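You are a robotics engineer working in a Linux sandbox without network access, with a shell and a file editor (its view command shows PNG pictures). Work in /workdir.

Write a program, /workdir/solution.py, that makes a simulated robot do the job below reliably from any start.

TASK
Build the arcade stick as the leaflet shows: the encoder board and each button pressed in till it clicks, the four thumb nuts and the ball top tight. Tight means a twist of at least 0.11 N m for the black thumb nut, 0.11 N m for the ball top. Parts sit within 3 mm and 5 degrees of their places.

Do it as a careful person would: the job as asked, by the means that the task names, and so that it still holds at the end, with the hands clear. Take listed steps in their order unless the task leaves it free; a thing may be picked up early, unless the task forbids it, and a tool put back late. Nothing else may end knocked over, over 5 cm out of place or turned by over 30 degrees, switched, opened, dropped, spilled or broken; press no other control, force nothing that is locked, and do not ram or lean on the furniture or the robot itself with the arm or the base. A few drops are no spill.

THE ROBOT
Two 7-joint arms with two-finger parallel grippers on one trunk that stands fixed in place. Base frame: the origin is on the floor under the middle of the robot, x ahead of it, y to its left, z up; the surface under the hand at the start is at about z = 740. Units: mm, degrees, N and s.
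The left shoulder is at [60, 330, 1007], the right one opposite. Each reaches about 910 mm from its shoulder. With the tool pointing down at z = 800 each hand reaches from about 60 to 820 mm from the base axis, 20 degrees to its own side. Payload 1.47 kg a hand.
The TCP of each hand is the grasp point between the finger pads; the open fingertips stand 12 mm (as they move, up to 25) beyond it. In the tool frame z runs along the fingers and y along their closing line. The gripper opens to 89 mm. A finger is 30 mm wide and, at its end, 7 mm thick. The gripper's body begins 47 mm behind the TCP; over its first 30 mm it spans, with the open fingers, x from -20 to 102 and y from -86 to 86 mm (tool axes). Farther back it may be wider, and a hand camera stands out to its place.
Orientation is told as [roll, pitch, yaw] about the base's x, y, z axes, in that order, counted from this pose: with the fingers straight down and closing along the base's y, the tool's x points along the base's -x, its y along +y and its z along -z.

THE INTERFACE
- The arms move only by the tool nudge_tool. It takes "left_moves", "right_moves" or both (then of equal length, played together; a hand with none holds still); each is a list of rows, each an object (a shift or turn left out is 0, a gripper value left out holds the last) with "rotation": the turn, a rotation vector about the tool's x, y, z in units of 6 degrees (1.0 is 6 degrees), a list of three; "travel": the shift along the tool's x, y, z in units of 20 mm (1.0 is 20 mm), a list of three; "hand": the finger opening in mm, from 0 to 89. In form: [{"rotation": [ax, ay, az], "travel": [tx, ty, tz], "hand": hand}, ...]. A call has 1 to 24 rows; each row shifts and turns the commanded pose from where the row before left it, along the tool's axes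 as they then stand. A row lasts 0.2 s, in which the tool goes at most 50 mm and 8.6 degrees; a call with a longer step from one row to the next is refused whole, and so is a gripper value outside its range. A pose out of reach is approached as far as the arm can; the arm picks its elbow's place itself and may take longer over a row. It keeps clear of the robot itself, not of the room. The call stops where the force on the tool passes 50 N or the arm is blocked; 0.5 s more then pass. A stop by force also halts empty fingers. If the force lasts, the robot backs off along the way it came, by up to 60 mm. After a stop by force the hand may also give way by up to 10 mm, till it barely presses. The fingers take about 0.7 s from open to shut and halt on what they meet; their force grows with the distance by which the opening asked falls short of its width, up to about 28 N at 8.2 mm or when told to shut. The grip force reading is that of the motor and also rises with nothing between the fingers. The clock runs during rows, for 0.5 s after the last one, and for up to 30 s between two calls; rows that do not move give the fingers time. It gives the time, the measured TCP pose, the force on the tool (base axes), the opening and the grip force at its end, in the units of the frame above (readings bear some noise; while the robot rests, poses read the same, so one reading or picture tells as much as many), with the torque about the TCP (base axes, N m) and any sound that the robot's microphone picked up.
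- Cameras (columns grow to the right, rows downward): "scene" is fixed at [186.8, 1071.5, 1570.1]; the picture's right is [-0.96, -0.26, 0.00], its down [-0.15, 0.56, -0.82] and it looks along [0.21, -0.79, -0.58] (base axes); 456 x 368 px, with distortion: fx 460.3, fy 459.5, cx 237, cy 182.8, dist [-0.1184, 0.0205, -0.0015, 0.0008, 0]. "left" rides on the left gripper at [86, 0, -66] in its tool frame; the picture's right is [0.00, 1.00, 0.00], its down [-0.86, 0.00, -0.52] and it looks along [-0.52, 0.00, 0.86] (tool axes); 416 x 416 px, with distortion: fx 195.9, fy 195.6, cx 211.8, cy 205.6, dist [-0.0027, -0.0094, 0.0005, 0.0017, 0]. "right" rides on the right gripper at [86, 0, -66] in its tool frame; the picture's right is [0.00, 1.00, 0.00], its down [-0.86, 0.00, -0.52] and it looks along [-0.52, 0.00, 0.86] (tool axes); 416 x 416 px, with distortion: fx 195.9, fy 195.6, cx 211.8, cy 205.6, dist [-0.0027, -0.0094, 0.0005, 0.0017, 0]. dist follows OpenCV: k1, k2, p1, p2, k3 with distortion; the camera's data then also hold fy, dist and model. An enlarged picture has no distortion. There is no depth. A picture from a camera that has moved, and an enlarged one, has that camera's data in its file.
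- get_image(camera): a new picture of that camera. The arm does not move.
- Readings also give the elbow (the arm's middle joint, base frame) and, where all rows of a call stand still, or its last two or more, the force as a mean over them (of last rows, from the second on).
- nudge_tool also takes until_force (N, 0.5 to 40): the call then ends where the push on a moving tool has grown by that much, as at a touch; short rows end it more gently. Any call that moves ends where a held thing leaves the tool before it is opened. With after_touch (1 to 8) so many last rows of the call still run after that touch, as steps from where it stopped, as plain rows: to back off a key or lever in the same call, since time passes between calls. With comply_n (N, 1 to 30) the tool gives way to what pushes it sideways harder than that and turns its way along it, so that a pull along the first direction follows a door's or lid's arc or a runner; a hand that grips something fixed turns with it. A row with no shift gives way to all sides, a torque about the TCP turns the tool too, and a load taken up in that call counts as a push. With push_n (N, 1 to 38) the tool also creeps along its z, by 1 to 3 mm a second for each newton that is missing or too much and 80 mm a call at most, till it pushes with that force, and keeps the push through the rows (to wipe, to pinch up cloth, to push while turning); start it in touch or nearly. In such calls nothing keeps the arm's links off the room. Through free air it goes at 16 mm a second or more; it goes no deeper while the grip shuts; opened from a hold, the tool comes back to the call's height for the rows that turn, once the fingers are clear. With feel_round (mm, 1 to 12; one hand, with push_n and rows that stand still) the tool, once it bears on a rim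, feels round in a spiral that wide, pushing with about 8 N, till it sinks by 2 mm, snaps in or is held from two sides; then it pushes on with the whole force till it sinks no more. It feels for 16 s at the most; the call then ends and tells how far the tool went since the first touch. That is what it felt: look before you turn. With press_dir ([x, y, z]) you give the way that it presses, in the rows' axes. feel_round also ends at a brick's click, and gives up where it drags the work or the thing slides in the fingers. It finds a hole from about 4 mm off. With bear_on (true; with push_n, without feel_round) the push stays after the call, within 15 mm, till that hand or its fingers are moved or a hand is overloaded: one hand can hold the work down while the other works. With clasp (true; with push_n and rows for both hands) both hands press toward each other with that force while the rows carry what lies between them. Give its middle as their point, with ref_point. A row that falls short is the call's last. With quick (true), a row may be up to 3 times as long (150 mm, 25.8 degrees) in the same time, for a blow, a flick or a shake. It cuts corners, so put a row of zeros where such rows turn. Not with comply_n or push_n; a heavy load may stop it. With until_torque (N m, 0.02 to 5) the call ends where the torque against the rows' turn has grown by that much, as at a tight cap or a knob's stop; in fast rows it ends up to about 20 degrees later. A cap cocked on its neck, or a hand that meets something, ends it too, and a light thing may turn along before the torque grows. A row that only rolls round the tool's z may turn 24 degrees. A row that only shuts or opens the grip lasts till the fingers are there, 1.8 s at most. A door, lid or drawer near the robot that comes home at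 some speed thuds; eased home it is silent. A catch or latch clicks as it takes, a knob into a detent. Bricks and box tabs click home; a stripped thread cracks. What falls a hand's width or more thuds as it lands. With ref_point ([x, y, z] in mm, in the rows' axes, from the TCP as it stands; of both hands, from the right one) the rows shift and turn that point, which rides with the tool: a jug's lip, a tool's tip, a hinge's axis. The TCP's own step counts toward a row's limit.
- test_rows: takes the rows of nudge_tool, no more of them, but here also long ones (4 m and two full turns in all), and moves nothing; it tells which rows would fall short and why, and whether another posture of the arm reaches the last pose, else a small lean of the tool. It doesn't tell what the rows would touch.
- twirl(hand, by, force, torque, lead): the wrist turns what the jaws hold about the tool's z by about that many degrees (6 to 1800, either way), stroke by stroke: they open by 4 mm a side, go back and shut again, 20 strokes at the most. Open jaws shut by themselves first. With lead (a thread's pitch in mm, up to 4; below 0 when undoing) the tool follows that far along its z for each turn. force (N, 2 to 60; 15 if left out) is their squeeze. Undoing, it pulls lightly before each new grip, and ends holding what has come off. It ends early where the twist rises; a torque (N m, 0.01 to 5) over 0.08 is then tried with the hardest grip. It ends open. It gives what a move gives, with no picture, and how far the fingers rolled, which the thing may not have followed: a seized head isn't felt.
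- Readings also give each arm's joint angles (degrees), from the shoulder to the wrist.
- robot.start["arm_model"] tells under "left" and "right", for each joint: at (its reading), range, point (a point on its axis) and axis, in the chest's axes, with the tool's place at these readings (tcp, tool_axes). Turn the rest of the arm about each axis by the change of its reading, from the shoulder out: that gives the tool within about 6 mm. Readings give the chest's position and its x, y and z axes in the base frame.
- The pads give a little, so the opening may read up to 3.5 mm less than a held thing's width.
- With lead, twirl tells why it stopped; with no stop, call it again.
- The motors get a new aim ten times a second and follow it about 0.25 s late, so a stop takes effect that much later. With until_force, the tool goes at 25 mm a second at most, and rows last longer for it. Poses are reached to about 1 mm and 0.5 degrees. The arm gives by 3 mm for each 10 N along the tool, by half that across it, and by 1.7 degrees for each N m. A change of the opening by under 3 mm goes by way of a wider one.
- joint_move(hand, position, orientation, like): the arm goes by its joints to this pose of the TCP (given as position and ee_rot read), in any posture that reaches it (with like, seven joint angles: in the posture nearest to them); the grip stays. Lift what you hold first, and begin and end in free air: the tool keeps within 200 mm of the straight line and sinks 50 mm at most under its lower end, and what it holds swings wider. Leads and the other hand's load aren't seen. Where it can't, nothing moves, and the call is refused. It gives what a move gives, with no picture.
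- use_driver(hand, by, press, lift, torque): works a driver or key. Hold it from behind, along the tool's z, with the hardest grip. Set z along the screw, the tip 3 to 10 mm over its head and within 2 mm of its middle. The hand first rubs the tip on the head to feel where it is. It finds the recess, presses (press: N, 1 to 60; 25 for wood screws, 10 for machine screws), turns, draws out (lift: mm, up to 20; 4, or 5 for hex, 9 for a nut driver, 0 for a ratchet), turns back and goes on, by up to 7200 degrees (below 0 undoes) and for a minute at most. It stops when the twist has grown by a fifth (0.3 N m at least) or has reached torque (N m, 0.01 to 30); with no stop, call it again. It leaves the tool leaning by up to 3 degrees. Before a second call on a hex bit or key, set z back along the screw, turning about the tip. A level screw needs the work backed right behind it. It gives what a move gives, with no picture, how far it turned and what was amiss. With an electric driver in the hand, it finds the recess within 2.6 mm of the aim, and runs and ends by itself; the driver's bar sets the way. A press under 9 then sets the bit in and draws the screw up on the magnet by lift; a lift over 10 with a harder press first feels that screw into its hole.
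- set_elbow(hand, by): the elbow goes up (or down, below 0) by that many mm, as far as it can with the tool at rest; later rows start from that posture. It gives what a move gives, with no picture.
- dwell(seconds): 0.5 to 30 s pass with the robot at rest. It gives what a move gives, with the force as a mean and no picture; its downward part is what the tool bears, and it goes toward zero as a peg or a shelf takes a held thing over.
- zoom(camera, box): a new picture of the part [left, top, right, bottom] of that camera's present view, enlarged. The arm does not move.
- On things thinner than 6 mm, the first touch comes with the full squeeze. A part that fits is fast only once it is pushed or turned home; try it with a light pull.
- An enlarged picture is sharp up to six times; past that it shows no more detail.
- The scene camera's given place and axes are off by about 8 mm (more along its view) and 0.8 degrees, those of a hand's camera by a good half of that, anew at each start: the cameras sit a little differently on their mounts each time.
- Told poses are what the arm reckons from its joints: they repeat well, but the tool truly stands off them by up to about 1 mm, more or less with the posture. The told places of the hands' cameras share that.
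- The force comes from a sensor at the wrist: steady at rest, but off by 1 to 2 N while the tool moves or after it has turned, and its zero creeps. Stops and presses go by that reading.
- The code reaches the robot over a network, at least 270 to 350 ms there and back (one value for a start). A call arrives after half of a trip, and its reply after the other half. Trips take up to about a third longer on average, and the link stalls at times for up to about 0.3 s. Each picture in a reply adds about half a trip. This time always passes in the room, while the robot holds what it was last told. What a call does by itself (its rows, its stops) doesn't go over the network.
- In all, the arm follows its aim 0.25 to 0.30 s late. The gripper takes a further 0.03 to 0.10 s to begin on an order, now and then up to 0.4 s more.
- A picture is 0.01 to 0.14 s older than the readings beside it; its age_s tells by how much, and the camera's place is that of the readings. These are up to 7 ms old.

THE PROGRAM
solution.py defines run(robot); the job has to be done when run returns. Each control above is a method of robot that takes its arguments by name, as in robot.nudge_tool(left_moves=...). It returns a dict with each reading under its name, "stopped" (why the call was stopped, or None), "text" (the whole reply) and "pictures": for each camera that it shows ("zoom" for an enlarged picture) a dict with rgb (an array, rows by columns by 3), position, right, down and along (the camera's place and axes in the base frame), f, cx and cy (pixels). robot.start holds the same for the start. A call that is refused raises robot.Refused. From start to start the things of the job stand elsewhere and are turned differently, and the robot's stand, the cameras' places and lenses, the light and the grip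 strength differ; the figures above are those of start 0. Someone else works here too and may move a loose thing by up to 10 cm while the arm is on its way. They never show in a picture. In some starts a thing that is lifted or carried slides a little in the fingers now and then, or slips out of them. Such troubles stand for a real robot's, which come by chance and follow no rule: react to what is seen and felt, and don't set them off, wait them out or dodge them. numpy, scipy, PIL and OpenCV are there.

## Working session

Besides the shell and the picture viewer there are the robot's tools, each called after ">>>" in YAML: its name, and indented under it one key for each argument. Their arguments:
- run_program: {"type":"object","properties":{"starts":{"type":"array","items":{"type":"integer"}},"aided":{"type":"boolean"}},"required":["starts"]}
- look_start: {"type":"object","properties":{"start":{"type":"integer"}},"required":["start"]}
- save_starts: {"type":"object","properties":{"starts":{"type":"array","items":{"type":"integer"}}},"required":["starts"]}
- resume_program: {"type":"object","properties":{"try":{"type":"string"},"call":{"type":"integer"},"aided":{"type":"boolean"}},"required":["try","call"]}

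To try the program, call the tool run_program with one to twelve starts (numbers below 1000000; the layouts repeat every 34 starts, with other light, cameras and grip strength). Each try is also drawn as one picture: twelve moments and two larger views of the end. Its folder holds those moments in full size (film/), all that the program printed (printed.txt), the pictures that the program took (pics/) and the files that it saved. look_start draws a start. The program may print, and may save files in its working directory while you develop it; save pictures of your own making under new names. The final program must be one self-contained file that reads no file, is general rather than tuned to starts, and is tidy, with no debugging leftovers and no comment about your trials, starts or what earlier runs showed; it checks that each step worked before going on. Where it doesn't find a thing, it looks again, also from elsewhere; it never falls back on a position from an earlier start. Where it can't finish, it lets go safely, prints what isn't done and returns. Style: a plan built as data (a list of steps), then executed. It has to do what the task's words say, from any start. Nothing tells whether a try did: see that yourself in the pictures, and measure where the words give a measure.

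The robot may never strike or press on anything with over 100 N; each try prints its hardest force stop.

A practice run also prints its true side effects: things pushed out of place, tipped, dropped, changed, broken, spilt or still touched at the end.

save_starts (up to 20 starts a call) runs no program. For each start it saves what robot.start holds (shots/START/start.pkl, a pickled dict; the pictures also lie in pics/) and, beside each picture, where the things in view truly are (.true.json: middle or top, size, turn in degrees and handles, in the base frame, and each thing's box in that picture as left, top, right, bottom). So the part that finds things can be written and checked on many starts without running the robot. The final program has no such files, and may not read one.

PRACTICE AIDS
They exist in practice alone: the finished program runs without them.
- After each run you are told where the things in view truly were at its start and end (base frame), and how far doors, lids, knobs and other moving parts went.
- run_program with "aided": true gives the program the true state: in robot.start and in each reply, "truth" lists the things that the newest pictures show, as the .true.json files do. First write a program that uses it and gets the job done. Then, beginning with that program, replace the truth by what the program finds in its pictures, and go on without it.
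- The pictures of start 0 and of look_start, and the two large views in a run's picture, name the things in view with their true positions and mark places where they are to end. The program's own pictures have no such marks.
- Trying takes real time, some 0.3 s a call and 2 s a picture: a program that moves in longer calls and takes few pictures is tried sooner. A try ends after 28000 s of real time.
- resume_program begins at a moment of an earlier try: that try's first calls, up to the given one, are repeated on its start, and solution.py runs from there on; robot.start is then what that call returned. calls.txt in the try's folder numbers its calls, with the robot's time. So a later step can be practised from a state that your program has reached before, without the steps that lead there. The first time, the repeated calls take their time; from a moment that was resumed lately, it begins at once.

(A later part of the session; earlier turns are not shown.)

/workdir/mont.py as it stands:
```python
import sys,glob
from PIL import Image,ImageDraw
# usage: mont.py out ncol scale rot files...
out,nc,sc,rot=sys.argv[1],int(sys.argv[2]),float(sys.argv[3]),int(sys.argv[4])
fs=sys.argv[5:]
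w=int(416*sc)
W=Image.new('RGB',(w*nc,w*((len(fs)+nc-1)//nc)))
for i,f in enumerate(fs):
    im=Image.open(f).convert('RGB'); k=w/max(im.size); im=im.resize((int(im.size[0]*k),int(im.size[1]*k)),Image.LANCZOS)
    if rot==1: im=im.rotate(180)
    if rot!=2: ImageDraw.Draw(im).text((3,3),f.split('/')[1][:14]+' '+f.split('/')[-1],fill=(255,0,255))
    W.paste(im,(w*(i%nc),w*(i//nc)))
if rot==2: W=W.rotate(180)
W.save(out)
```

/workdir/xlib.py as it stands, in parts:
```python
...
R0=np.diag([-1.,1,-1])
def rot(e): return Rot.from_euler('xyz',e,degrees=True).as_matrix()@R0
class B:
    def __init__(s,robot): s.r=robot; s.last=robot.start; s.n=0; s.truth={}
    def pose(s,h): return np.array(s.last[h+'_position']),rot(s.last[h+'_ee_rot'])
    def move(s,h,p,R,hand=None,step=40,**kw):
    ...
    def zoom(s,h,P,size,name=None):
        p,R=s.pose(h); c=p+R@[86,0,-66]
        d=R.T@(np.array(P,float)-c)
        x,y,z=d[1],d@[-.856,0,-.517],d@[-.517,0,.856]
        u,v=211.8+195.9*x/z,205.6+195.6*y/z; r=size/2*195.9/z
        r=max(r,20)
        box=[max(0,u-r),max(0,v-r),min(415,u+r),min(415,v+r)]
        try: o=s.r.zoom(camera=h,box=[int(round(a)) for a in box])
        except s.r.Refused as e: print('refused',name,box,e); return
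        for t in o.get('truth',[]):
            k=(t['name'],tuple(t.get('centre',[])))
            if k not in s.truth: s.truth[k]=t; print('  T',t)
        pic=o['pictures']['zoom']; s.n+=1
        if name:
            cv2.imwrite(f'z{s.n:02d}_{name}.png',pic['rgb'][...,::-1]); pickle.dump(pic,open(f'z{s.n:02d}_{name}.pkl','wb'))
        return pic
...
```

View /workdir/my/l.png

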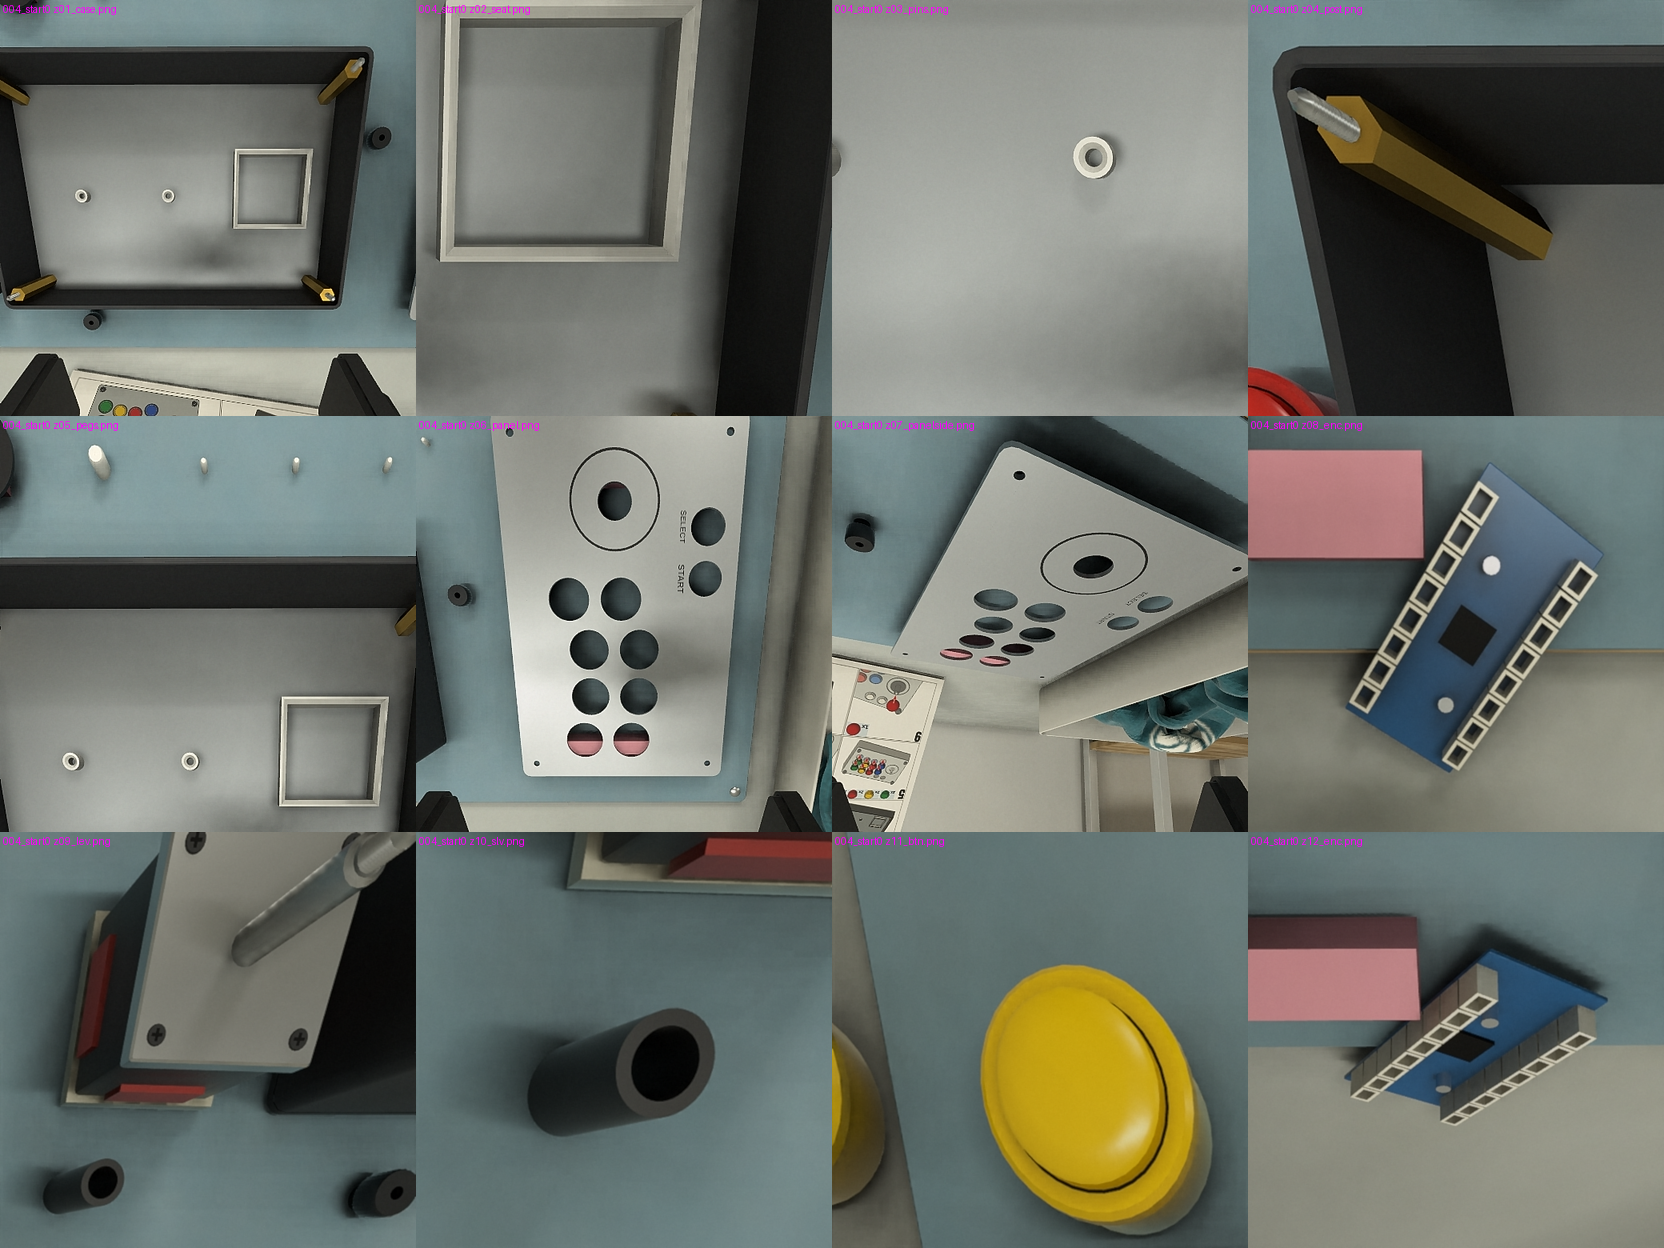

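View /workdir/my/m.png

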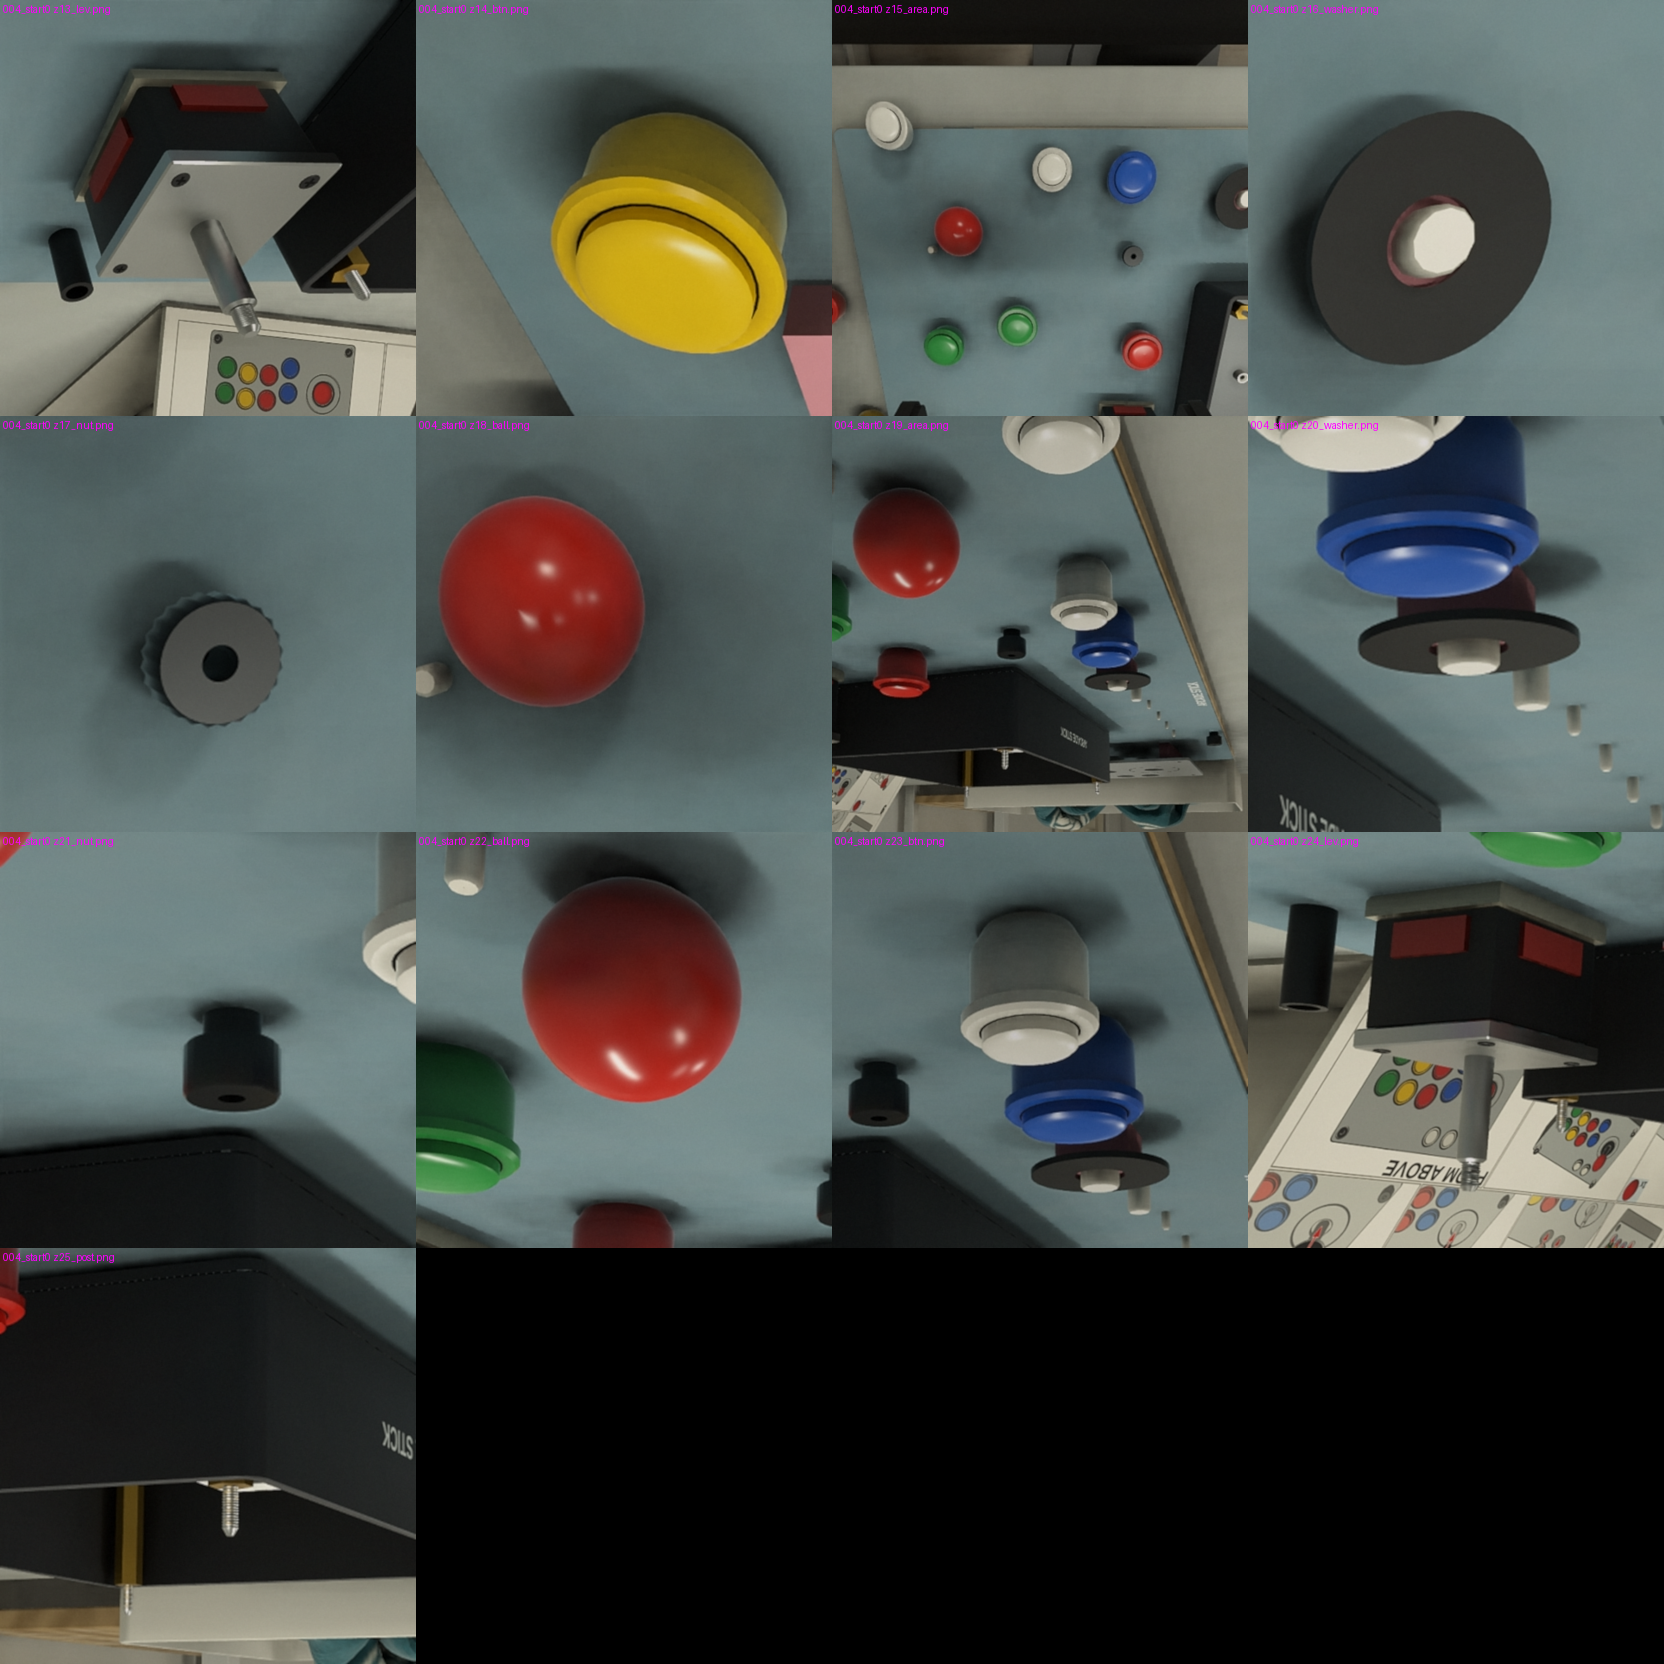

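```bash
cd /workdir; cat > /tmp/o.py <<'E'
import pickle,numpy as np,cv2,json,glob
def proj(p,P):
    R=np.array([p['right'],p['down'],p['along']]); d=(P-p['position'])@R.T
    x,y=d[...,0]/d[...,2],d[...,1]/d[...,2]; k1,k2,p1,p2,_=p['dist']; r2=x*x+y*y; k=1+k1*r2+k2*r2*r2
    u=(x*k+2*p1*x*y+p2*(r2+2*x*x))*p['f']+p['cx']; v=(y*k+p1*(r2+2*y*y)+2*p2*x*y)*p['fy']+p['cy']
    return u.astype('f4'),v.astype('f4'),r2
ims=[]
for s in range(34):
    d=pickle.load(open(f'shots/{s}/start.pkl','rb'))
    xs=np.arange(850,150,-2.5); ys=np.arange(650,-650,-2.5)
    X,Y=np.meshgrid(xs,ys,indexing='ij'); P=np.dstack([X,Y,X*0+755])
    out=np.zeros(X.shape+(3,),'u1'); best=np.full(X.shape,1e9)
    for c in('scene','left','right'):
        p=d['pictures'][c]; u,v,r2=proj(p,P)
        im=cv2.remap(p['rgb'],u,v,cv2.INTER_CUBIC); h,w=p['rgb'].shape[:2]
        cost=np.abs(Y-p['position'][1])+(1e4 if c=='scene' else 0); ok=(u>0)&(u<w-1)&(v>0)&(v<(h-1 if c=='scene' else 300))&(r2<3)&(cost<best)
        out[ok]=im[ok]; best[ok]=cost[ok]
    cv2.putText(out,str(s),(5,25),0,0.9,(255,0,255),2); ims.append(out)
ims+= [ims[0]*0]*2
for k in range(2):
    cv2.imwrite(f'my/orth{k}.png',np.vstack([np.hstack(ims[k*18+r*3:k*18+r*3+3]) for r in range(6)])[...,::-1])
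E
python3 /tmp/o.py
```

```text
(no output)
```

View /workdir/my/orth0.png

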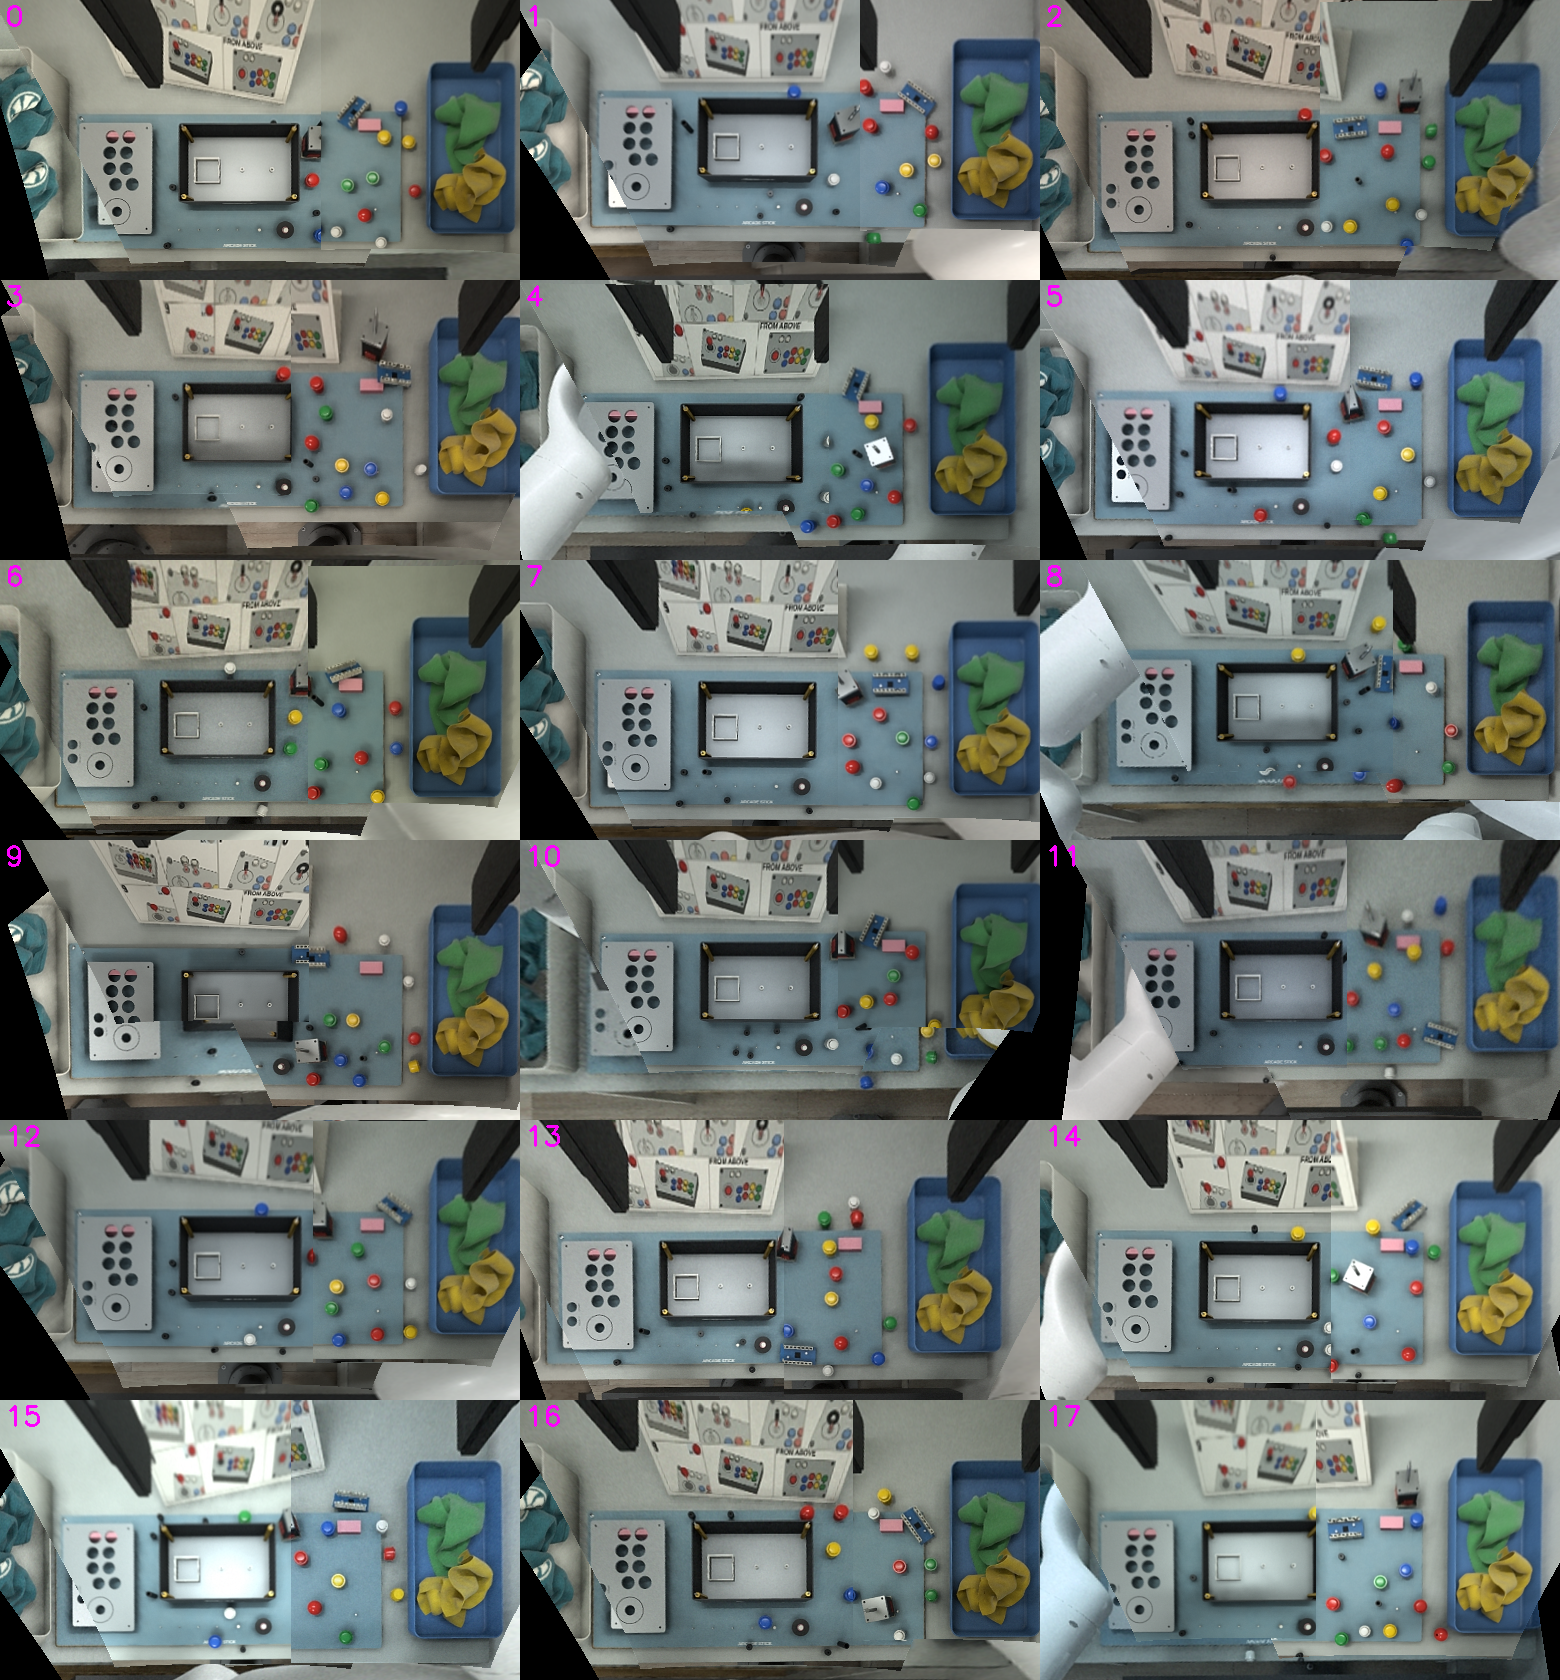

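View /workdir/my/orth1.png

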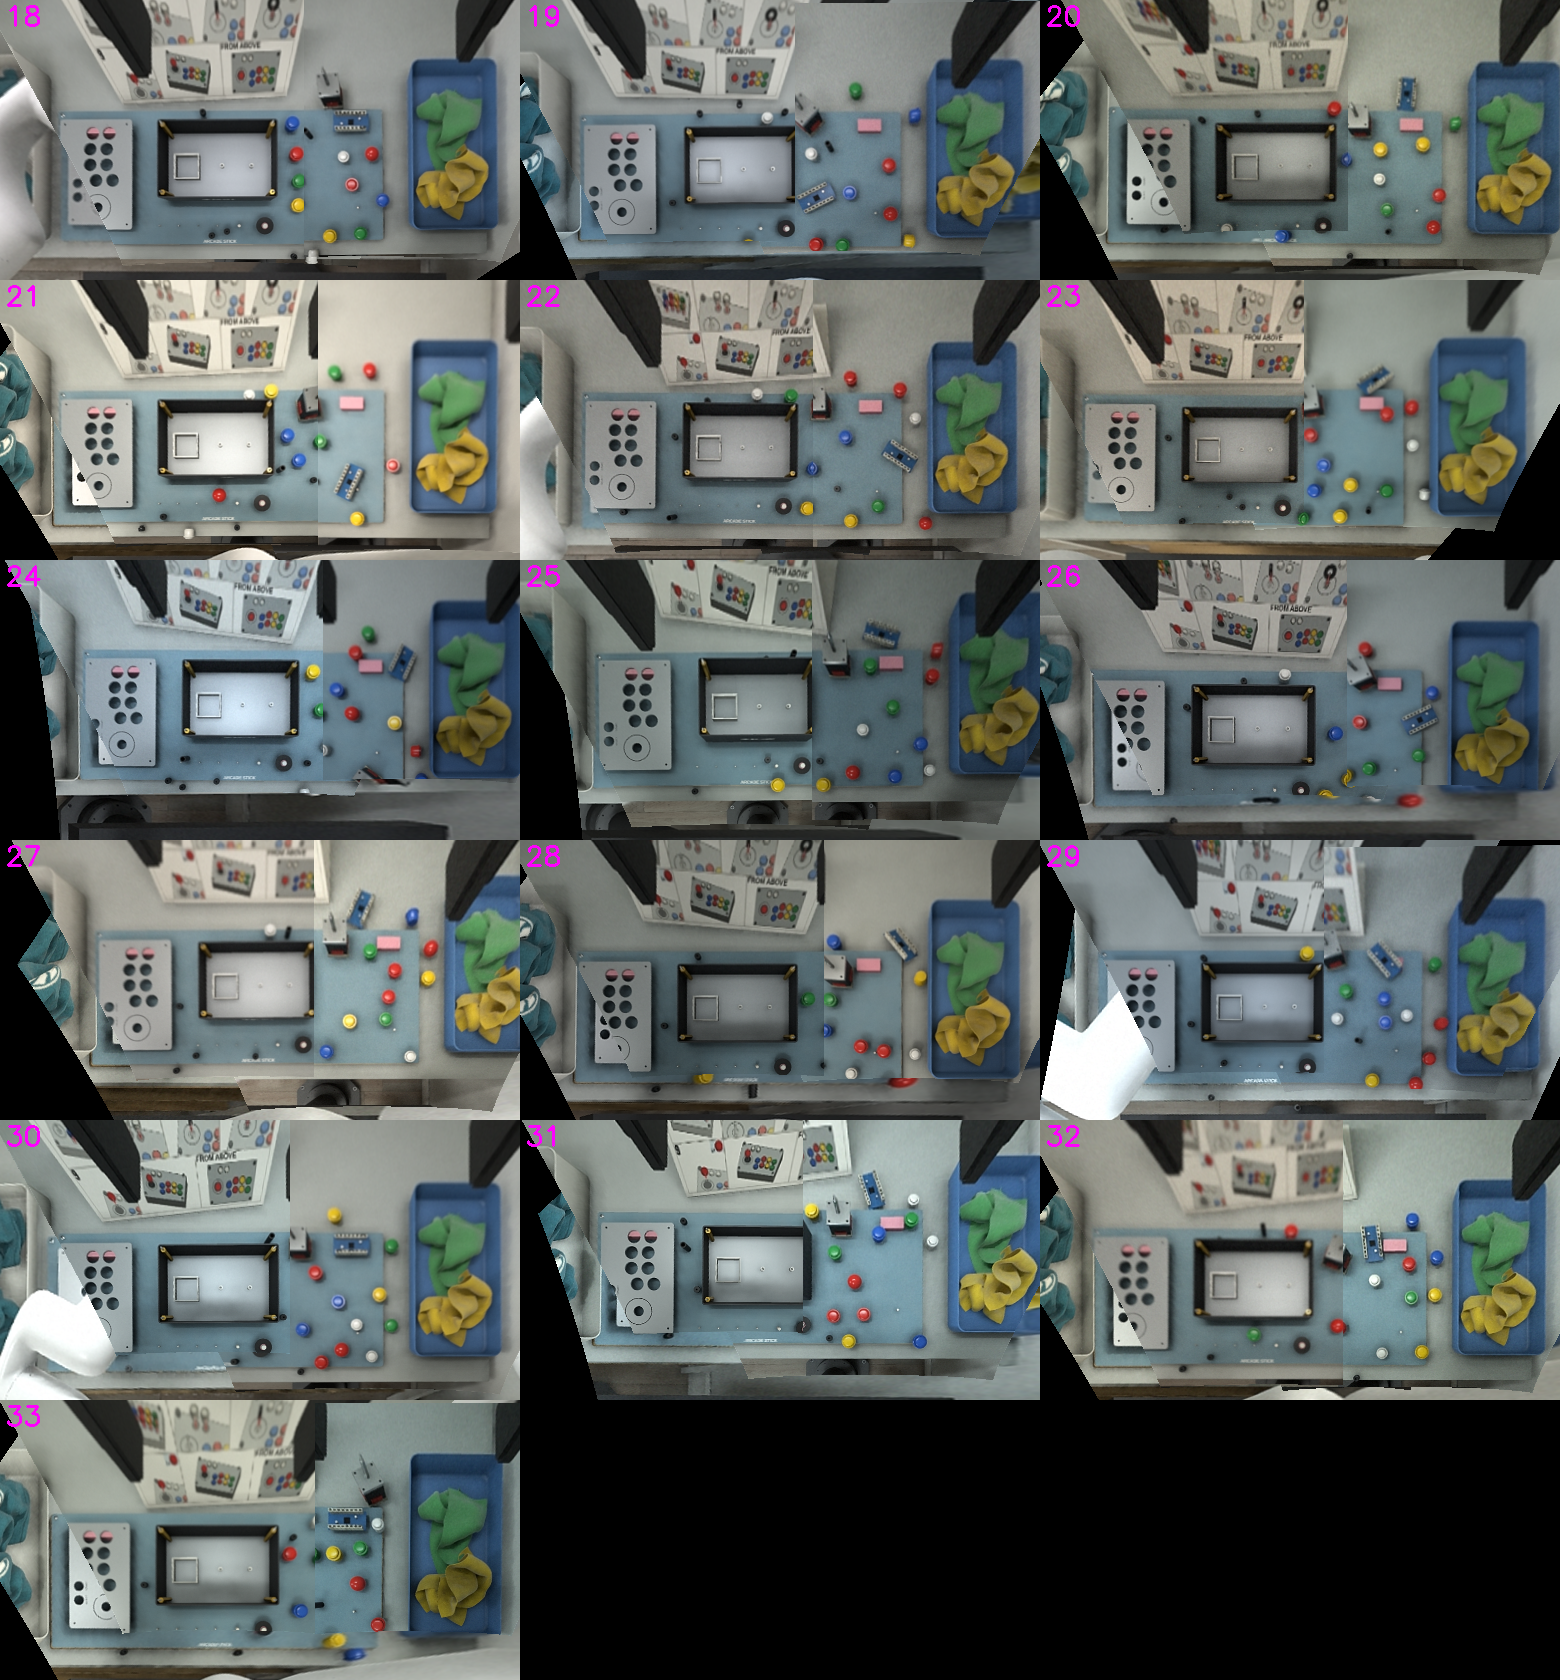

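```bash
cd /workdir; cat >> xlib.py <<'E'
def down(yaw,tilt=0): return rot([0,0,yaw])@Rot.from_euler('y',tilt,degrees=True).as_matrix()
def eul(R): return Rot.from_matrix(R@R0.T).as_euler('xyz',degrees=True)
class Kin:
    def __init__(s,m,chest):
        s.at=np.array(m['at']); s.pt=np.array(m['point'])+chest; s.ax=np.array(m['axis']); s.ax/=np.linalg.norm(s.ax,axis=1)[:,None]
        s.tcp=np.array(m['tcp'])+chest; s.R=np.array(m['tool_axes']).T; s.rng=np.array(m['range']); s.sg=np.sign(s.ax[0,2])
    def fk(s,q):
        R=np.eye(3); t=np.zeros(3); P=[];A=[]
        for p,a,d in zip(s.pt,s.ax,np.radians(q-s.at)):
            P.append(R@p+t); A.append(R@a); Q=cv2.Rodrigues(a*d)[0]; t=t+R@(p-Q@p); R=R@Q
        return R@s.tcp+t,R@s.R,np.array(P),np.array(A)
    def ik(s,p,R):
        d=p-s.pt[0]; hd=np.degrees(np.arctan2(d[1],d[0])); yaw=np.degrees(np.arctan2(-R[0,1],R[1,1]))
        q=np.array([s.sg*hd,30,0,110,0,40,s.sg*(180-(yaw-hd)%360)],float); fr=[0,1,3,4,5,6]
        for i in range(60):
            pp,RR,P,A=s.fk(q); e=np.r_[(p-pp)/300,cv2.Rodrigues(R@RR.T)[0].ravel()]
            if np.abs(e).max()<1e-4: return q
            J=np.vstack([np.cross(A,pp-P).T/300,A.T])[:,fr]
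            dq=np.degrees(np.linalg.solve(J.T@J+1e-3*np.eye(6),J.T@e)); q[fr]+=dq*min(1,20/np.abs(dq).max())
def jm(b,h,p,R):
    k=Kin(b.r.start['arm_model'][h],np.array(b.r.start['chest position'])); p=np.array(p,float)
    q=k.ik(p,R); t=b.last['time_s']
    b.last=b.r.joint_move(hand=h,position=list(p),orientation=list(eul(R)),like=list(q))
    print('jm',h,q.round(1),b.last[h+'_joint angles'],(np.array(b.last[h+'_position'])-p).round(2),(np.array(b.last[h+'_ee_rot'])-eul(R)).round(2),b.last['stopped'],round(b.last['time_s']-t,1))
E
cat xlib.py - > solution.py <<'E'
import time
def run(robot):
    b=B(robot)
    def show(t,h='right'): print(t,b.last['time_s'],b.last[h+'_position'],b.last[h+'_ee_rot'],b.last[h+'_wrist_force'],b.last[h+'_gripper_width'],b.last[h+'_finger_force'],b.last['stopped'],round(time.time()%1000,1))
    show('start')
    jm(b,'right',[440,-280,950],down(180)); show('jm')
    for i in range(2):
        b.last=robot.dwell(seconds=0.5); show('dwell')
    for i in range(2):
        b.last=robot.nudge_tool(right_moves=[{}]); show('zero row')
    for d in (0.2,0.2,0.2,0.2,-0.2,-0.2,-0.2,-0.2,1,-1,5,-5,40,-40):
        b.last=robot.nudge_tool(right_moves=[{'travel':[d/20,0,0]}]); show(f'x {d}')
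    b.last=robot.dwell(seconds=20); show('dwell')
    # finger pictures
    jm(b,'left',[440,-130,990],down(-90,-45))
    for w in (89,33,0):
        b.last=robot.nudge_tool(right_moves=[{'hand':w}]); show('grip')
        b.zoom('left',[440,-280,970],120,f'fy{w}')
    show('pics')
    b.zoom('left',[470,-280,1030],260,f'body')
    jm(b,'right',[440,-280,950],down(90))
    for w in (0,16,33,60,89):
        b.last=robot.nudge_tool(right_moves=[{'hand':w}]); show('grip')
        b.zoom('left',[440,-280,990],190,f'fx{w}')
    for w in (0,16,33,50,70):
        b.move('right',[445,-280,790],down(90),hand=w)
        b.last=robot.nudge_tool(right_moves=[{'travel':[0,0,0.05]}]*24,until_force=2); show(f'touch {w}')
        if w==0: print(b.last['text'])
        b.last=robot.nudge_tool(right_moves=[{},{}]); show('rest')
        b.last=robot.nudge_tool(right_moves=[{'travel':[0,0,-0.5]}]); show('up10')
E
```

```text
(no output)
```

>>> run_program:
  starts: [0]
  aided: true

```text
start 0: the program ran to its end; ended at 104 s after 59 calls; force stops 0; side effects: none; picture: runs/005_start0/film.png
truly, at the start (base frame, mm): lever unit middle [490.0, -123.0, 797.0], turned 179.0 degrees; button panel middle [408.0, 345.0, 774.0], turned 0.0 degrees; shaft sleeve middle [544.0, -144.0, 767.0], turned 50.0 degrees; dust washer middle [286.0, -55.0, 764.0], turned -90.0 degrees; encoder board middle [573.0, -233.0, 754.0], turned 146.0 degrees; black thumb nut middle [327.0, -132.0, 758.0], turned 131.0 degrees; black thumb nut middle [248.0, 231.0, 758.0], turned -62.0 degrees; black thumb nut middle [390.0, 218.0, 758.0], turned 42.0 degrees; black thumb nut middle [545.0, -27.0, 758.0], turned -96.0 degrees; large button middle [273.0, -140.0, 764.0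], turned 61.0 degrees; large button middle [574.0, -354.0, 764.0], turned 80.0 degrees; large button middle [405.0, -118.0, 764.0], turned 134.0 degrees; large button middle [370.0, -390.0, 753.0], turned -177.0 degrees; large button middle [501.0, -313.0, 764.0], turned -153.0 degrees; large button middle [494.0, -374.0, 753.0], turned -81.0 degrees; large button middle [383.0, -223.0, 764.0], turned -32.0 degrees
truly, at the end (base frame, mm): lever unit middle [490.0, -123.0, 797.0], turned 179.0 degrees; button panel middle [408.0, 345.0, 774.0], turned 0.0 degrees; shaft sleeve middle [544.0, -144.0, 767.0], turned 50.0 degrees; dust washer middle [286.0, -55.0, 764.0], turned -90.0 degrees; encoder board middle [573.0, -233.0, 754.0], turned 146.0 degrees; black thumb nut middle [327.0, -132.0, 758.0], turned 131.0 degrees; black thumb nut middle [248.0, 231.0, 758.0], turned -62.0 degrees; black thumb nut middle [390.0, 218.0, 758.0], turned 43.0 degrees; black thumb nut middle [545.0, -27.0, 758.0], turned -96.0 degrees; large button middle [273.0, -140.0, 764.0], turned 61.0 degrees; large button middle [574.0, -354.0, 764.0], turned 80.0 degrees; large button middle [405.0, -118.0, 764.0], turned 134.0 degrees; large button middle [370.0, -390.0, 753.0], turned -177.0 degrees; large button middle [501.0, -313.0, 764.0], turned -153.0 degrees; large button middle [494.0, -374.0, 753.0], turned -81.0 degrees; large button middle [383.0, -223.0, 764.0], turned -32.0 degrees
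 (right hand): the force on the tool changed by as much as was asked; the commanded pose now lies on the row's line, as far along as the tool got
rest 73.6 [445.1, -279.5, 775.5] [0.0, -0.1, 90.0] [-0.1, 0.0, 0.2] 0.0 22.8 None 838.7
up10 74.7 [444.6, -279.6, 785.0] [0.0, -0.1, 90.0] [-0.2, 0.2, 0.2] 0.0 22.6 None 840.7
right [ 445. -280.  790.] [444.8, -280.7, 790.3] [0.0, -0.1, 90.0] None 75.7 [3.8, 4.3, 3.4, 145.9, -0.3, 29.9, 97.5]
touch 16 79.8 [445.7, -280.1, 776.2] [0.0, -0.1, 90.0] [0.4, 0.0, 0.6] 15.9 0.1 stopped in row 17 (right hand): the force on the tool changed by as much as was asked; the commanded pose now lies on the row's line, as far along as the tool got 845.3
rest 81.1 [445.7, -280.1, 776.3] [0.0, -0.1, 90.0] [0.2, 0.1, 0.5] 15.9 0.1 None 849.2
up10 82.1 [445.3, -280.2, 786.6] [0.0, -0.1, 90.0] [0.1, -0.1, -0.1] 15.9 0.0 None 851.3
right [ 445. -280.  790.] [445.4, -280.3, 789.8] [0.0, -0.1, 90.0] None 83.2 [3.9, 4.4, 3.4, 145.8, -0.4, 29.8, 97.5]
touch 33 87.2 [445.0, -280.2, 775.7] [0.0, -0.1, 90.0] [-0.3, 0.1, 0.6] 32.7 0.0 stopped in row 16 (right hand): the force on the tool changed by as much as was asked; the commanded pose now lies on the row's line, as far along as the tool got 856.1
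rest 88.4 [445.0, -280.2, 775.8] [0.0, -0.1, 90.0] [-0.3, -0.1, 0.6] 32.7 0.0 None 859.3
up10 89.5 [444.4, -280.4, 785.4] [0.0, -0.1, 90.1] [0.2, 0.3, 0.3] 32.7 0.2 None 861.3
right [ 445. -280.  790.] [445.4, -280.1, 789.9] [-0.1, 0.4, 90.1] None 91.1 [4.2, 4.4, 3.3, 145.7, -1.3, 29.9, 98.5]
touch 50 95.6 [445.6, -280.1, 774.1] [0.0, 0.4, 90.0] [-0.1, -0.4, 0.2] 50.1 0.4 stopped in row 18 (right hand): the force on the tool changed by as much as was asked; the commanded pose now lies on the row's line, as far along as the tool got 867.2
rest 96.8 [445.6, -280.1, 774.1] [0.0, 0.4, 90.1] [-0.3, -0.6, 0.2] 50.1 0.1 None 870.5
up10 97.8 [445.4, -279.8, 783.8] [-0.1, 0.4, 90.1] [0.2, -0.4, -0.4] 50.1 0.1 None 872.1
right [ 445. -280.  790.] [445.2, -279.9, 790.2] [0.1, -0.1, 90.1] None 99.4 [4.0, 4.3, 3.3, 145.7, -0.3, 30.0, 97.5]
touch 70 101.5 [445.0, -279.9, 785.9] [0.1, -0.1, 90.1] [-0.3, 0.1, 0.6] 69.9 0.2 stopped in row 6 (right hand): the force on the tool changed by as much as was asked; the commanded pose now lies on the row's line, as far along as the tool got 874.9
rest 102.7 [445.0, -279.9, 785.9] [0.1, -0.1, 90.1] [-0.2, 0.2, 0.3] 69.9 0.3 None 876.7
up10 103.8 [444.9, -279.7, 795.9] [0.1, -0.1, 90.1] [-0.1, 0.1, 0.2] 69.9 0.1 None 877.8
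```

```bash
cd /workdir; D=$(ls -d runs/* | tail -1); cat $D/printed.txt | head -70; python3 mont.py my/l.png 3 1.2 1 $D/z*.png
```

```text
start 0.0 [422.7, -347.3, 1064.8] [0.0, 0.0, 0.0] [0.0, 0.0, 0.0] 88.8 0.1 None 780.2
jm right [  7.5 -15.4   0.  135.9  -0.   59.6   7.5] [6.5, -15.4, 0.9, 135.9, 0.3, 59.5, 7.4] [-0.2 -0.2 -0.3] [ 0.   0.  -0.1] None 3.8
jm 3.8 [439.8, -280.2, 949.7] [0.0, 0.0, 179.9] [10.0, 7.9, -2.7] 88.8 0.0 None 783.4
dwell 5.0 [439.8, -280.2, 949.9] [0.0, 0.0, 179.8] [9.9, 7.7, -2.4] 88.8 0.0 None 784.2
dwell 6.3 [439.8, -280.2, 949.8] [0.0, 0.0, 179.8] [9.8, 7.5, -2.4] 88.8 0.1 None 785.3
zero row 7.4 [439.8, -280.2, 949.8] [0.0, 0.0, 179.8] [9.8, 7.6, -2.3] 88.8 0.1 None 786.1
zero row 8.4 [439.8, -280.2, 949.8] [0.0, 0.0, 179.8] [9.8, 7.7, -2.5] 88.8 0.0 None 786.9
x 0.2 9.4 [439.8, -280.2, 949.8] [0.0, 0.0, 179.8] [9.8, 7.7, -2.6] 88.8 0.0 None 787.7
x 0.2 10.5 [439.8, -280.2, 949.8] [0.0, 0.0, 179.8] [9.8, 7.6, -2.5] 88.8 0.1 None 788.4
x 0.2 11.5 [441.1, -279.8, 950.3] [0.0, 0.0, 179.8] [9.9, 7.8, -2.8] 88.8 0.1 None 789.3
x 0.2 12.6 [441.0, -279.8, 950.2] [0.0, 0.0, 179.8] [9.7, 7.7, -2.4] 88.8 0.0 None 790.0
x -0.2 13.6 [441.0, -279.8, 950.2] [0.0, 0.0, 179.8] [9.8, 7.7, -2.5] 88.8 0.1 None 790.7
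x -0.2 14.6 [441.0, -279.8, 950.2] [0.0, 0.0, 179.8] [9.6, 7.9, -2.7] 88.8 0.0 None 791.3
x -0.2 15.7 [439.8, -280.3, 949.9] [0.0, 0.0, 179.8] [9.8, 8.0, -2.6] 88.8 0.0 None 792.0
x -0.2 16.7 [439.9, -280.2, 950.0] [0.0, 0.0, 179.8] [9.6, 7.9, -2.4] 88.8 0.0 None 793.0
x 1 17.7 [441.0, -280.0, 949.9] [0.0, 0.0, 179.8] [9.5, 7.7, -2.8] 88.8 0.0 None 793.8
x -1 18.8 [439.8, -280.3, 949.9] [0.0, 0.0, 179.8] [9.6, 7.9, -2.3] 88.8 0.1 None 794.6
x 5 19.8 [445.3, -280.2, 950.2] [0.0, 0.0, 179.8] [9.7, 7.9, -2.7] 88.8 0.0 None 795.3
x -5 20.9 [439.6, -279.8, 950.0] [0.0, 0.0, 179.8] [9.7, 8.0, -2.7] 88.8 0.0 None 795.9
x 40 21.9 [480.5, -279.9, 949.7] [0.0, -0.1, 179.8] [9.5, 7.7, -2.4] 88.8 0.0 None 796.7
x -40 22.9 [439.4, -280.2, 949.5] [0.0, 0.1, 179.8] [9.5, 8.2, -2.6] 88.8 0.1 None 797.6
dwell 43.7 [440.0, -280.1, 949.8] [0.0, 0.0, 179.8] [9.5, 7.5, -2.5] 88.8 0.0 None 809.4
jm left [ 43.2   7.3   0.  116.7  58.5  37.2  90.6] [42.4, 7.2, 0.8, 116.9, 58.8, 36.9, 90.4] [ 0.1  0.6 -0.2] [ 0.  -0.2  0.2] None 5.5
grip 50.3 [439.9, -280.2, 949.7] [0.0, 0.0, 179.8] [9.4, 8.2, -2.9] 88.8 0.0 None 814.1
  T {'name': 'lever unit', 'centre': [490.0, -123.0, 797.0], 'size': [52.0, 52.0, 92.0], 'yaw': 179.0, 'tilt': 0, 'foot_top_z': [751.0, 843.0]}
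  T {'name': 'button panel', 'centre': [408.0, 345.0, 774.0], 'size': [260.0, 170.0, 3.0], 'yaw': 0.0, 'tilt': 0, 'foot_top_z': [773.0, 776.0]}
  T {'name': 'shaft sleeve', 'centre': [544.0, -144.0, 767.0], 'size': [14.0, 14.0, 33.0], 'yaw': 50.0, 'tilt': 0, 'foot_top_z': [751.0, 784.0]}
  T {'name': 'dust washer', 'centre': [286.0, -55.0, 764.0], 'size': [42.0, 42.0, 2.0], 'yaw': -90.0, 'tilt': 0, 'foot_top_z': [763.0, 765.0]}
  T {'name': 'encoder board', 'centre': [573.0, -233.0, 754.0], 'size': [88.0, 44.0, 17.0], 'yaw': 146.0, 'tilt': 10, 'foot_top_z': [738.0, 771.0]}
  T {'name': 'black thumb nut', 'centre': [327.0, -132.0, 758.0], 'size': [16.0, 16.0, 14.0], 'yaw': 131.0, 'tilt': 0, 'foot_top_z': [751.0, 765.0]}
  T {'name': 'black thumb nut', 'centre': [248.0, 231.0, 758.0], 'size': [16.0, 16.0, 14.0], 'yaw': -62.0, 'tilt': 0, 'foot_top_z': [751.0, 765.0]}
  T {'name': 'black thumb nut', 'centre': [390.0, 218.0, 758.0], 'size': [16.0, 16.0, 14.0], 'yaw': 42.0, 'tilt': 0, 'foot_top_z': [751.0, 765.0]}
  T {'name': 'black thumb nut', 'centre': [545.0, -27.0, 758.0], 'size': [16.0, 16.0, 14.0], 'yaw': -96.0, 'tilt': 0, 'foot_top_z': [751.0, 765.0]}
  T {'name': 'large button', 'centre': [273.0, -140.0, 764.0], 'size': [33.0, 33.0, 26.0], 'yaw': 61.0, 'tilt': 0, 'foot_top_z': [751.0, 777.0]}
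  T {'name': 'large button', 'centre': [574.0, -354.0, 764.0], 'size': [33.0, 33.0, 26.0], 'yaw': 80.0, 'tilt': 0, 'foot_top_z': [751.0, 777.0]}
  T {'name': 'large button', 'centre': [405.0, -118.0, 764.0], 'size': [33.0, 33.0, 26.0], 'yaw': 134.0, 'tilt': 0, 'foot_top_z': [751.0, 777.0]}
  T {'name': 'large button', 'centre': [370.0, -390.0, 753.0], 'size': [33.0, 33.0, 26.0], 'yaw': -177.0, 'tilt': 0, 'foot_top_z': [740.0, 766.0]}
  T {'name': 'large button', 'centre': [501.0, -313.0, 764.0], 'size': [33.0, 33.0, 26.0], 'yaw': -153.0, 'tilt': 0, 'foot_top_z': [751.0, 777.0]}
  T {'name': 'large button', 'centre': [494.0, -374.0, 753.0], 'size': [33.0, 33.0, 26.0], 'yaw': -81.0, 'tilt': 0, 'foot_top_z': [740.0, 766.0]}
  T {'name': 'large button', 'centre': [383.0, -223.0, 764.0], 'size': [33.0, 33.0, 26.0], 'yaw': -32.0, 'tilt': 0, 'foot_top_z': [751.0, 777.0]}
grip 52.1 [439.9, -280.2, 949.7] [0.0, 0.0, 179.8] [9.6, 7.9, -2.8] 32.7 0.1 None 815.6
grip 54.0 [439.9, -280.2, 949.8] [0.0, 0.0, 179.8] [9.2, 7.8, -3.1] 0.0 22.7 None 817.2
pics 54.0 [439.9, -280.2, 949.8] [0.0, 0.0, 179.8] [9.2, 7.8, -3.1] 0.0 22.7 None 817.8
jm right [  7.5 -15.4   0.  135.9  -0.   59.6  97.5] [4.3, -15.5, 3.0, 136.0, 1.0, 59.5, 96.8] [-0.2  0.  -0.3] [-0.1  0.  -0.1] None 3.7
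grip 58.8 [439.9, -280.1, 949.7] [-0.1, 0.0, 90.0] [6.9, 6.0, -1.8] 0.0 22.8 None 822.0
grip 60.5 [439.9, -280.1, 949.7] [-0.1, 0.0, 90.0] [6.9, 5.6, -1.7] 15.9 0.1 None 823.6
grip 62.2 [439.9, -280.1, 949.7] [-0.1, 0.0, 90.0] [6.7, 5.8, -1.6] 32.7 0.0 None 825.5
grip 64.1 [439.9, -280.1, 949.7] [-0.1, 0.0, 90.0] [6.9, 5.8, -1.7] 60.0 0.1 None 827.4
grip 66.0 [439.9, -280.1, 949.7] [-0.1, 0.0, 90.0] [7.0, 5.8, -1.7] 88.8 0.1 None 828.9
right [ 445. -280.  790.] [444.8, -279.7, 790.9] [0.1, -0.1, 90.0] None 68.1 [3.8, 4.2, 3.5, 145.7, -0.3, 30.2, 97.6]
touch 0 72.4 [445.1, -279.5, 775.5] [0.0, -0.1, 90.0] [0.2, 0.0, 0.1] 0.0 22.5 stopped in row 17 (right hand): the force on the tool changed by as much as was asked; the commanded pose now lies on the row's line, as far along as the tool got 835.2
time_s: 72.4
left_position: [440.2, -129.4, 989.9]
left_ee_rot: [0.1, -45.2, -89.9]
left_wrist_force: [-0.2, 0.5, 1.2]
left_wrist_torque: [0.07, -0.04, 0.01]
left_gripper_width: 88.8
left_finger_force: 0.0
left_joint angles: [42.4, 7.2, 0.8, 116.9, 58.8, 36.9, 90.3]
left_elbow: [125.1, 269.8, 1291.1]
right_position: [445.1, -279.5, 775.5]
right_ee_rot: [0.0, -0.1, 90.0]
right_wrist_force: [0.2, 0.0, 0.1]
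right_wrist_torque: [0.0, 0.02, 0.0]
right_gripper_width: 0.0
right_finger_force: 22.5
right_joint angles: [3.9, 6.9, 3.4, 146.0, -0.7, 27.2, 97.9]
right_elbow: [147.0, -320.9, 1291.8]
right joints allow a turn about the tool's z of: [80.0, -280.0]
chest position: [0.1, -0.0, 1007.1]
```

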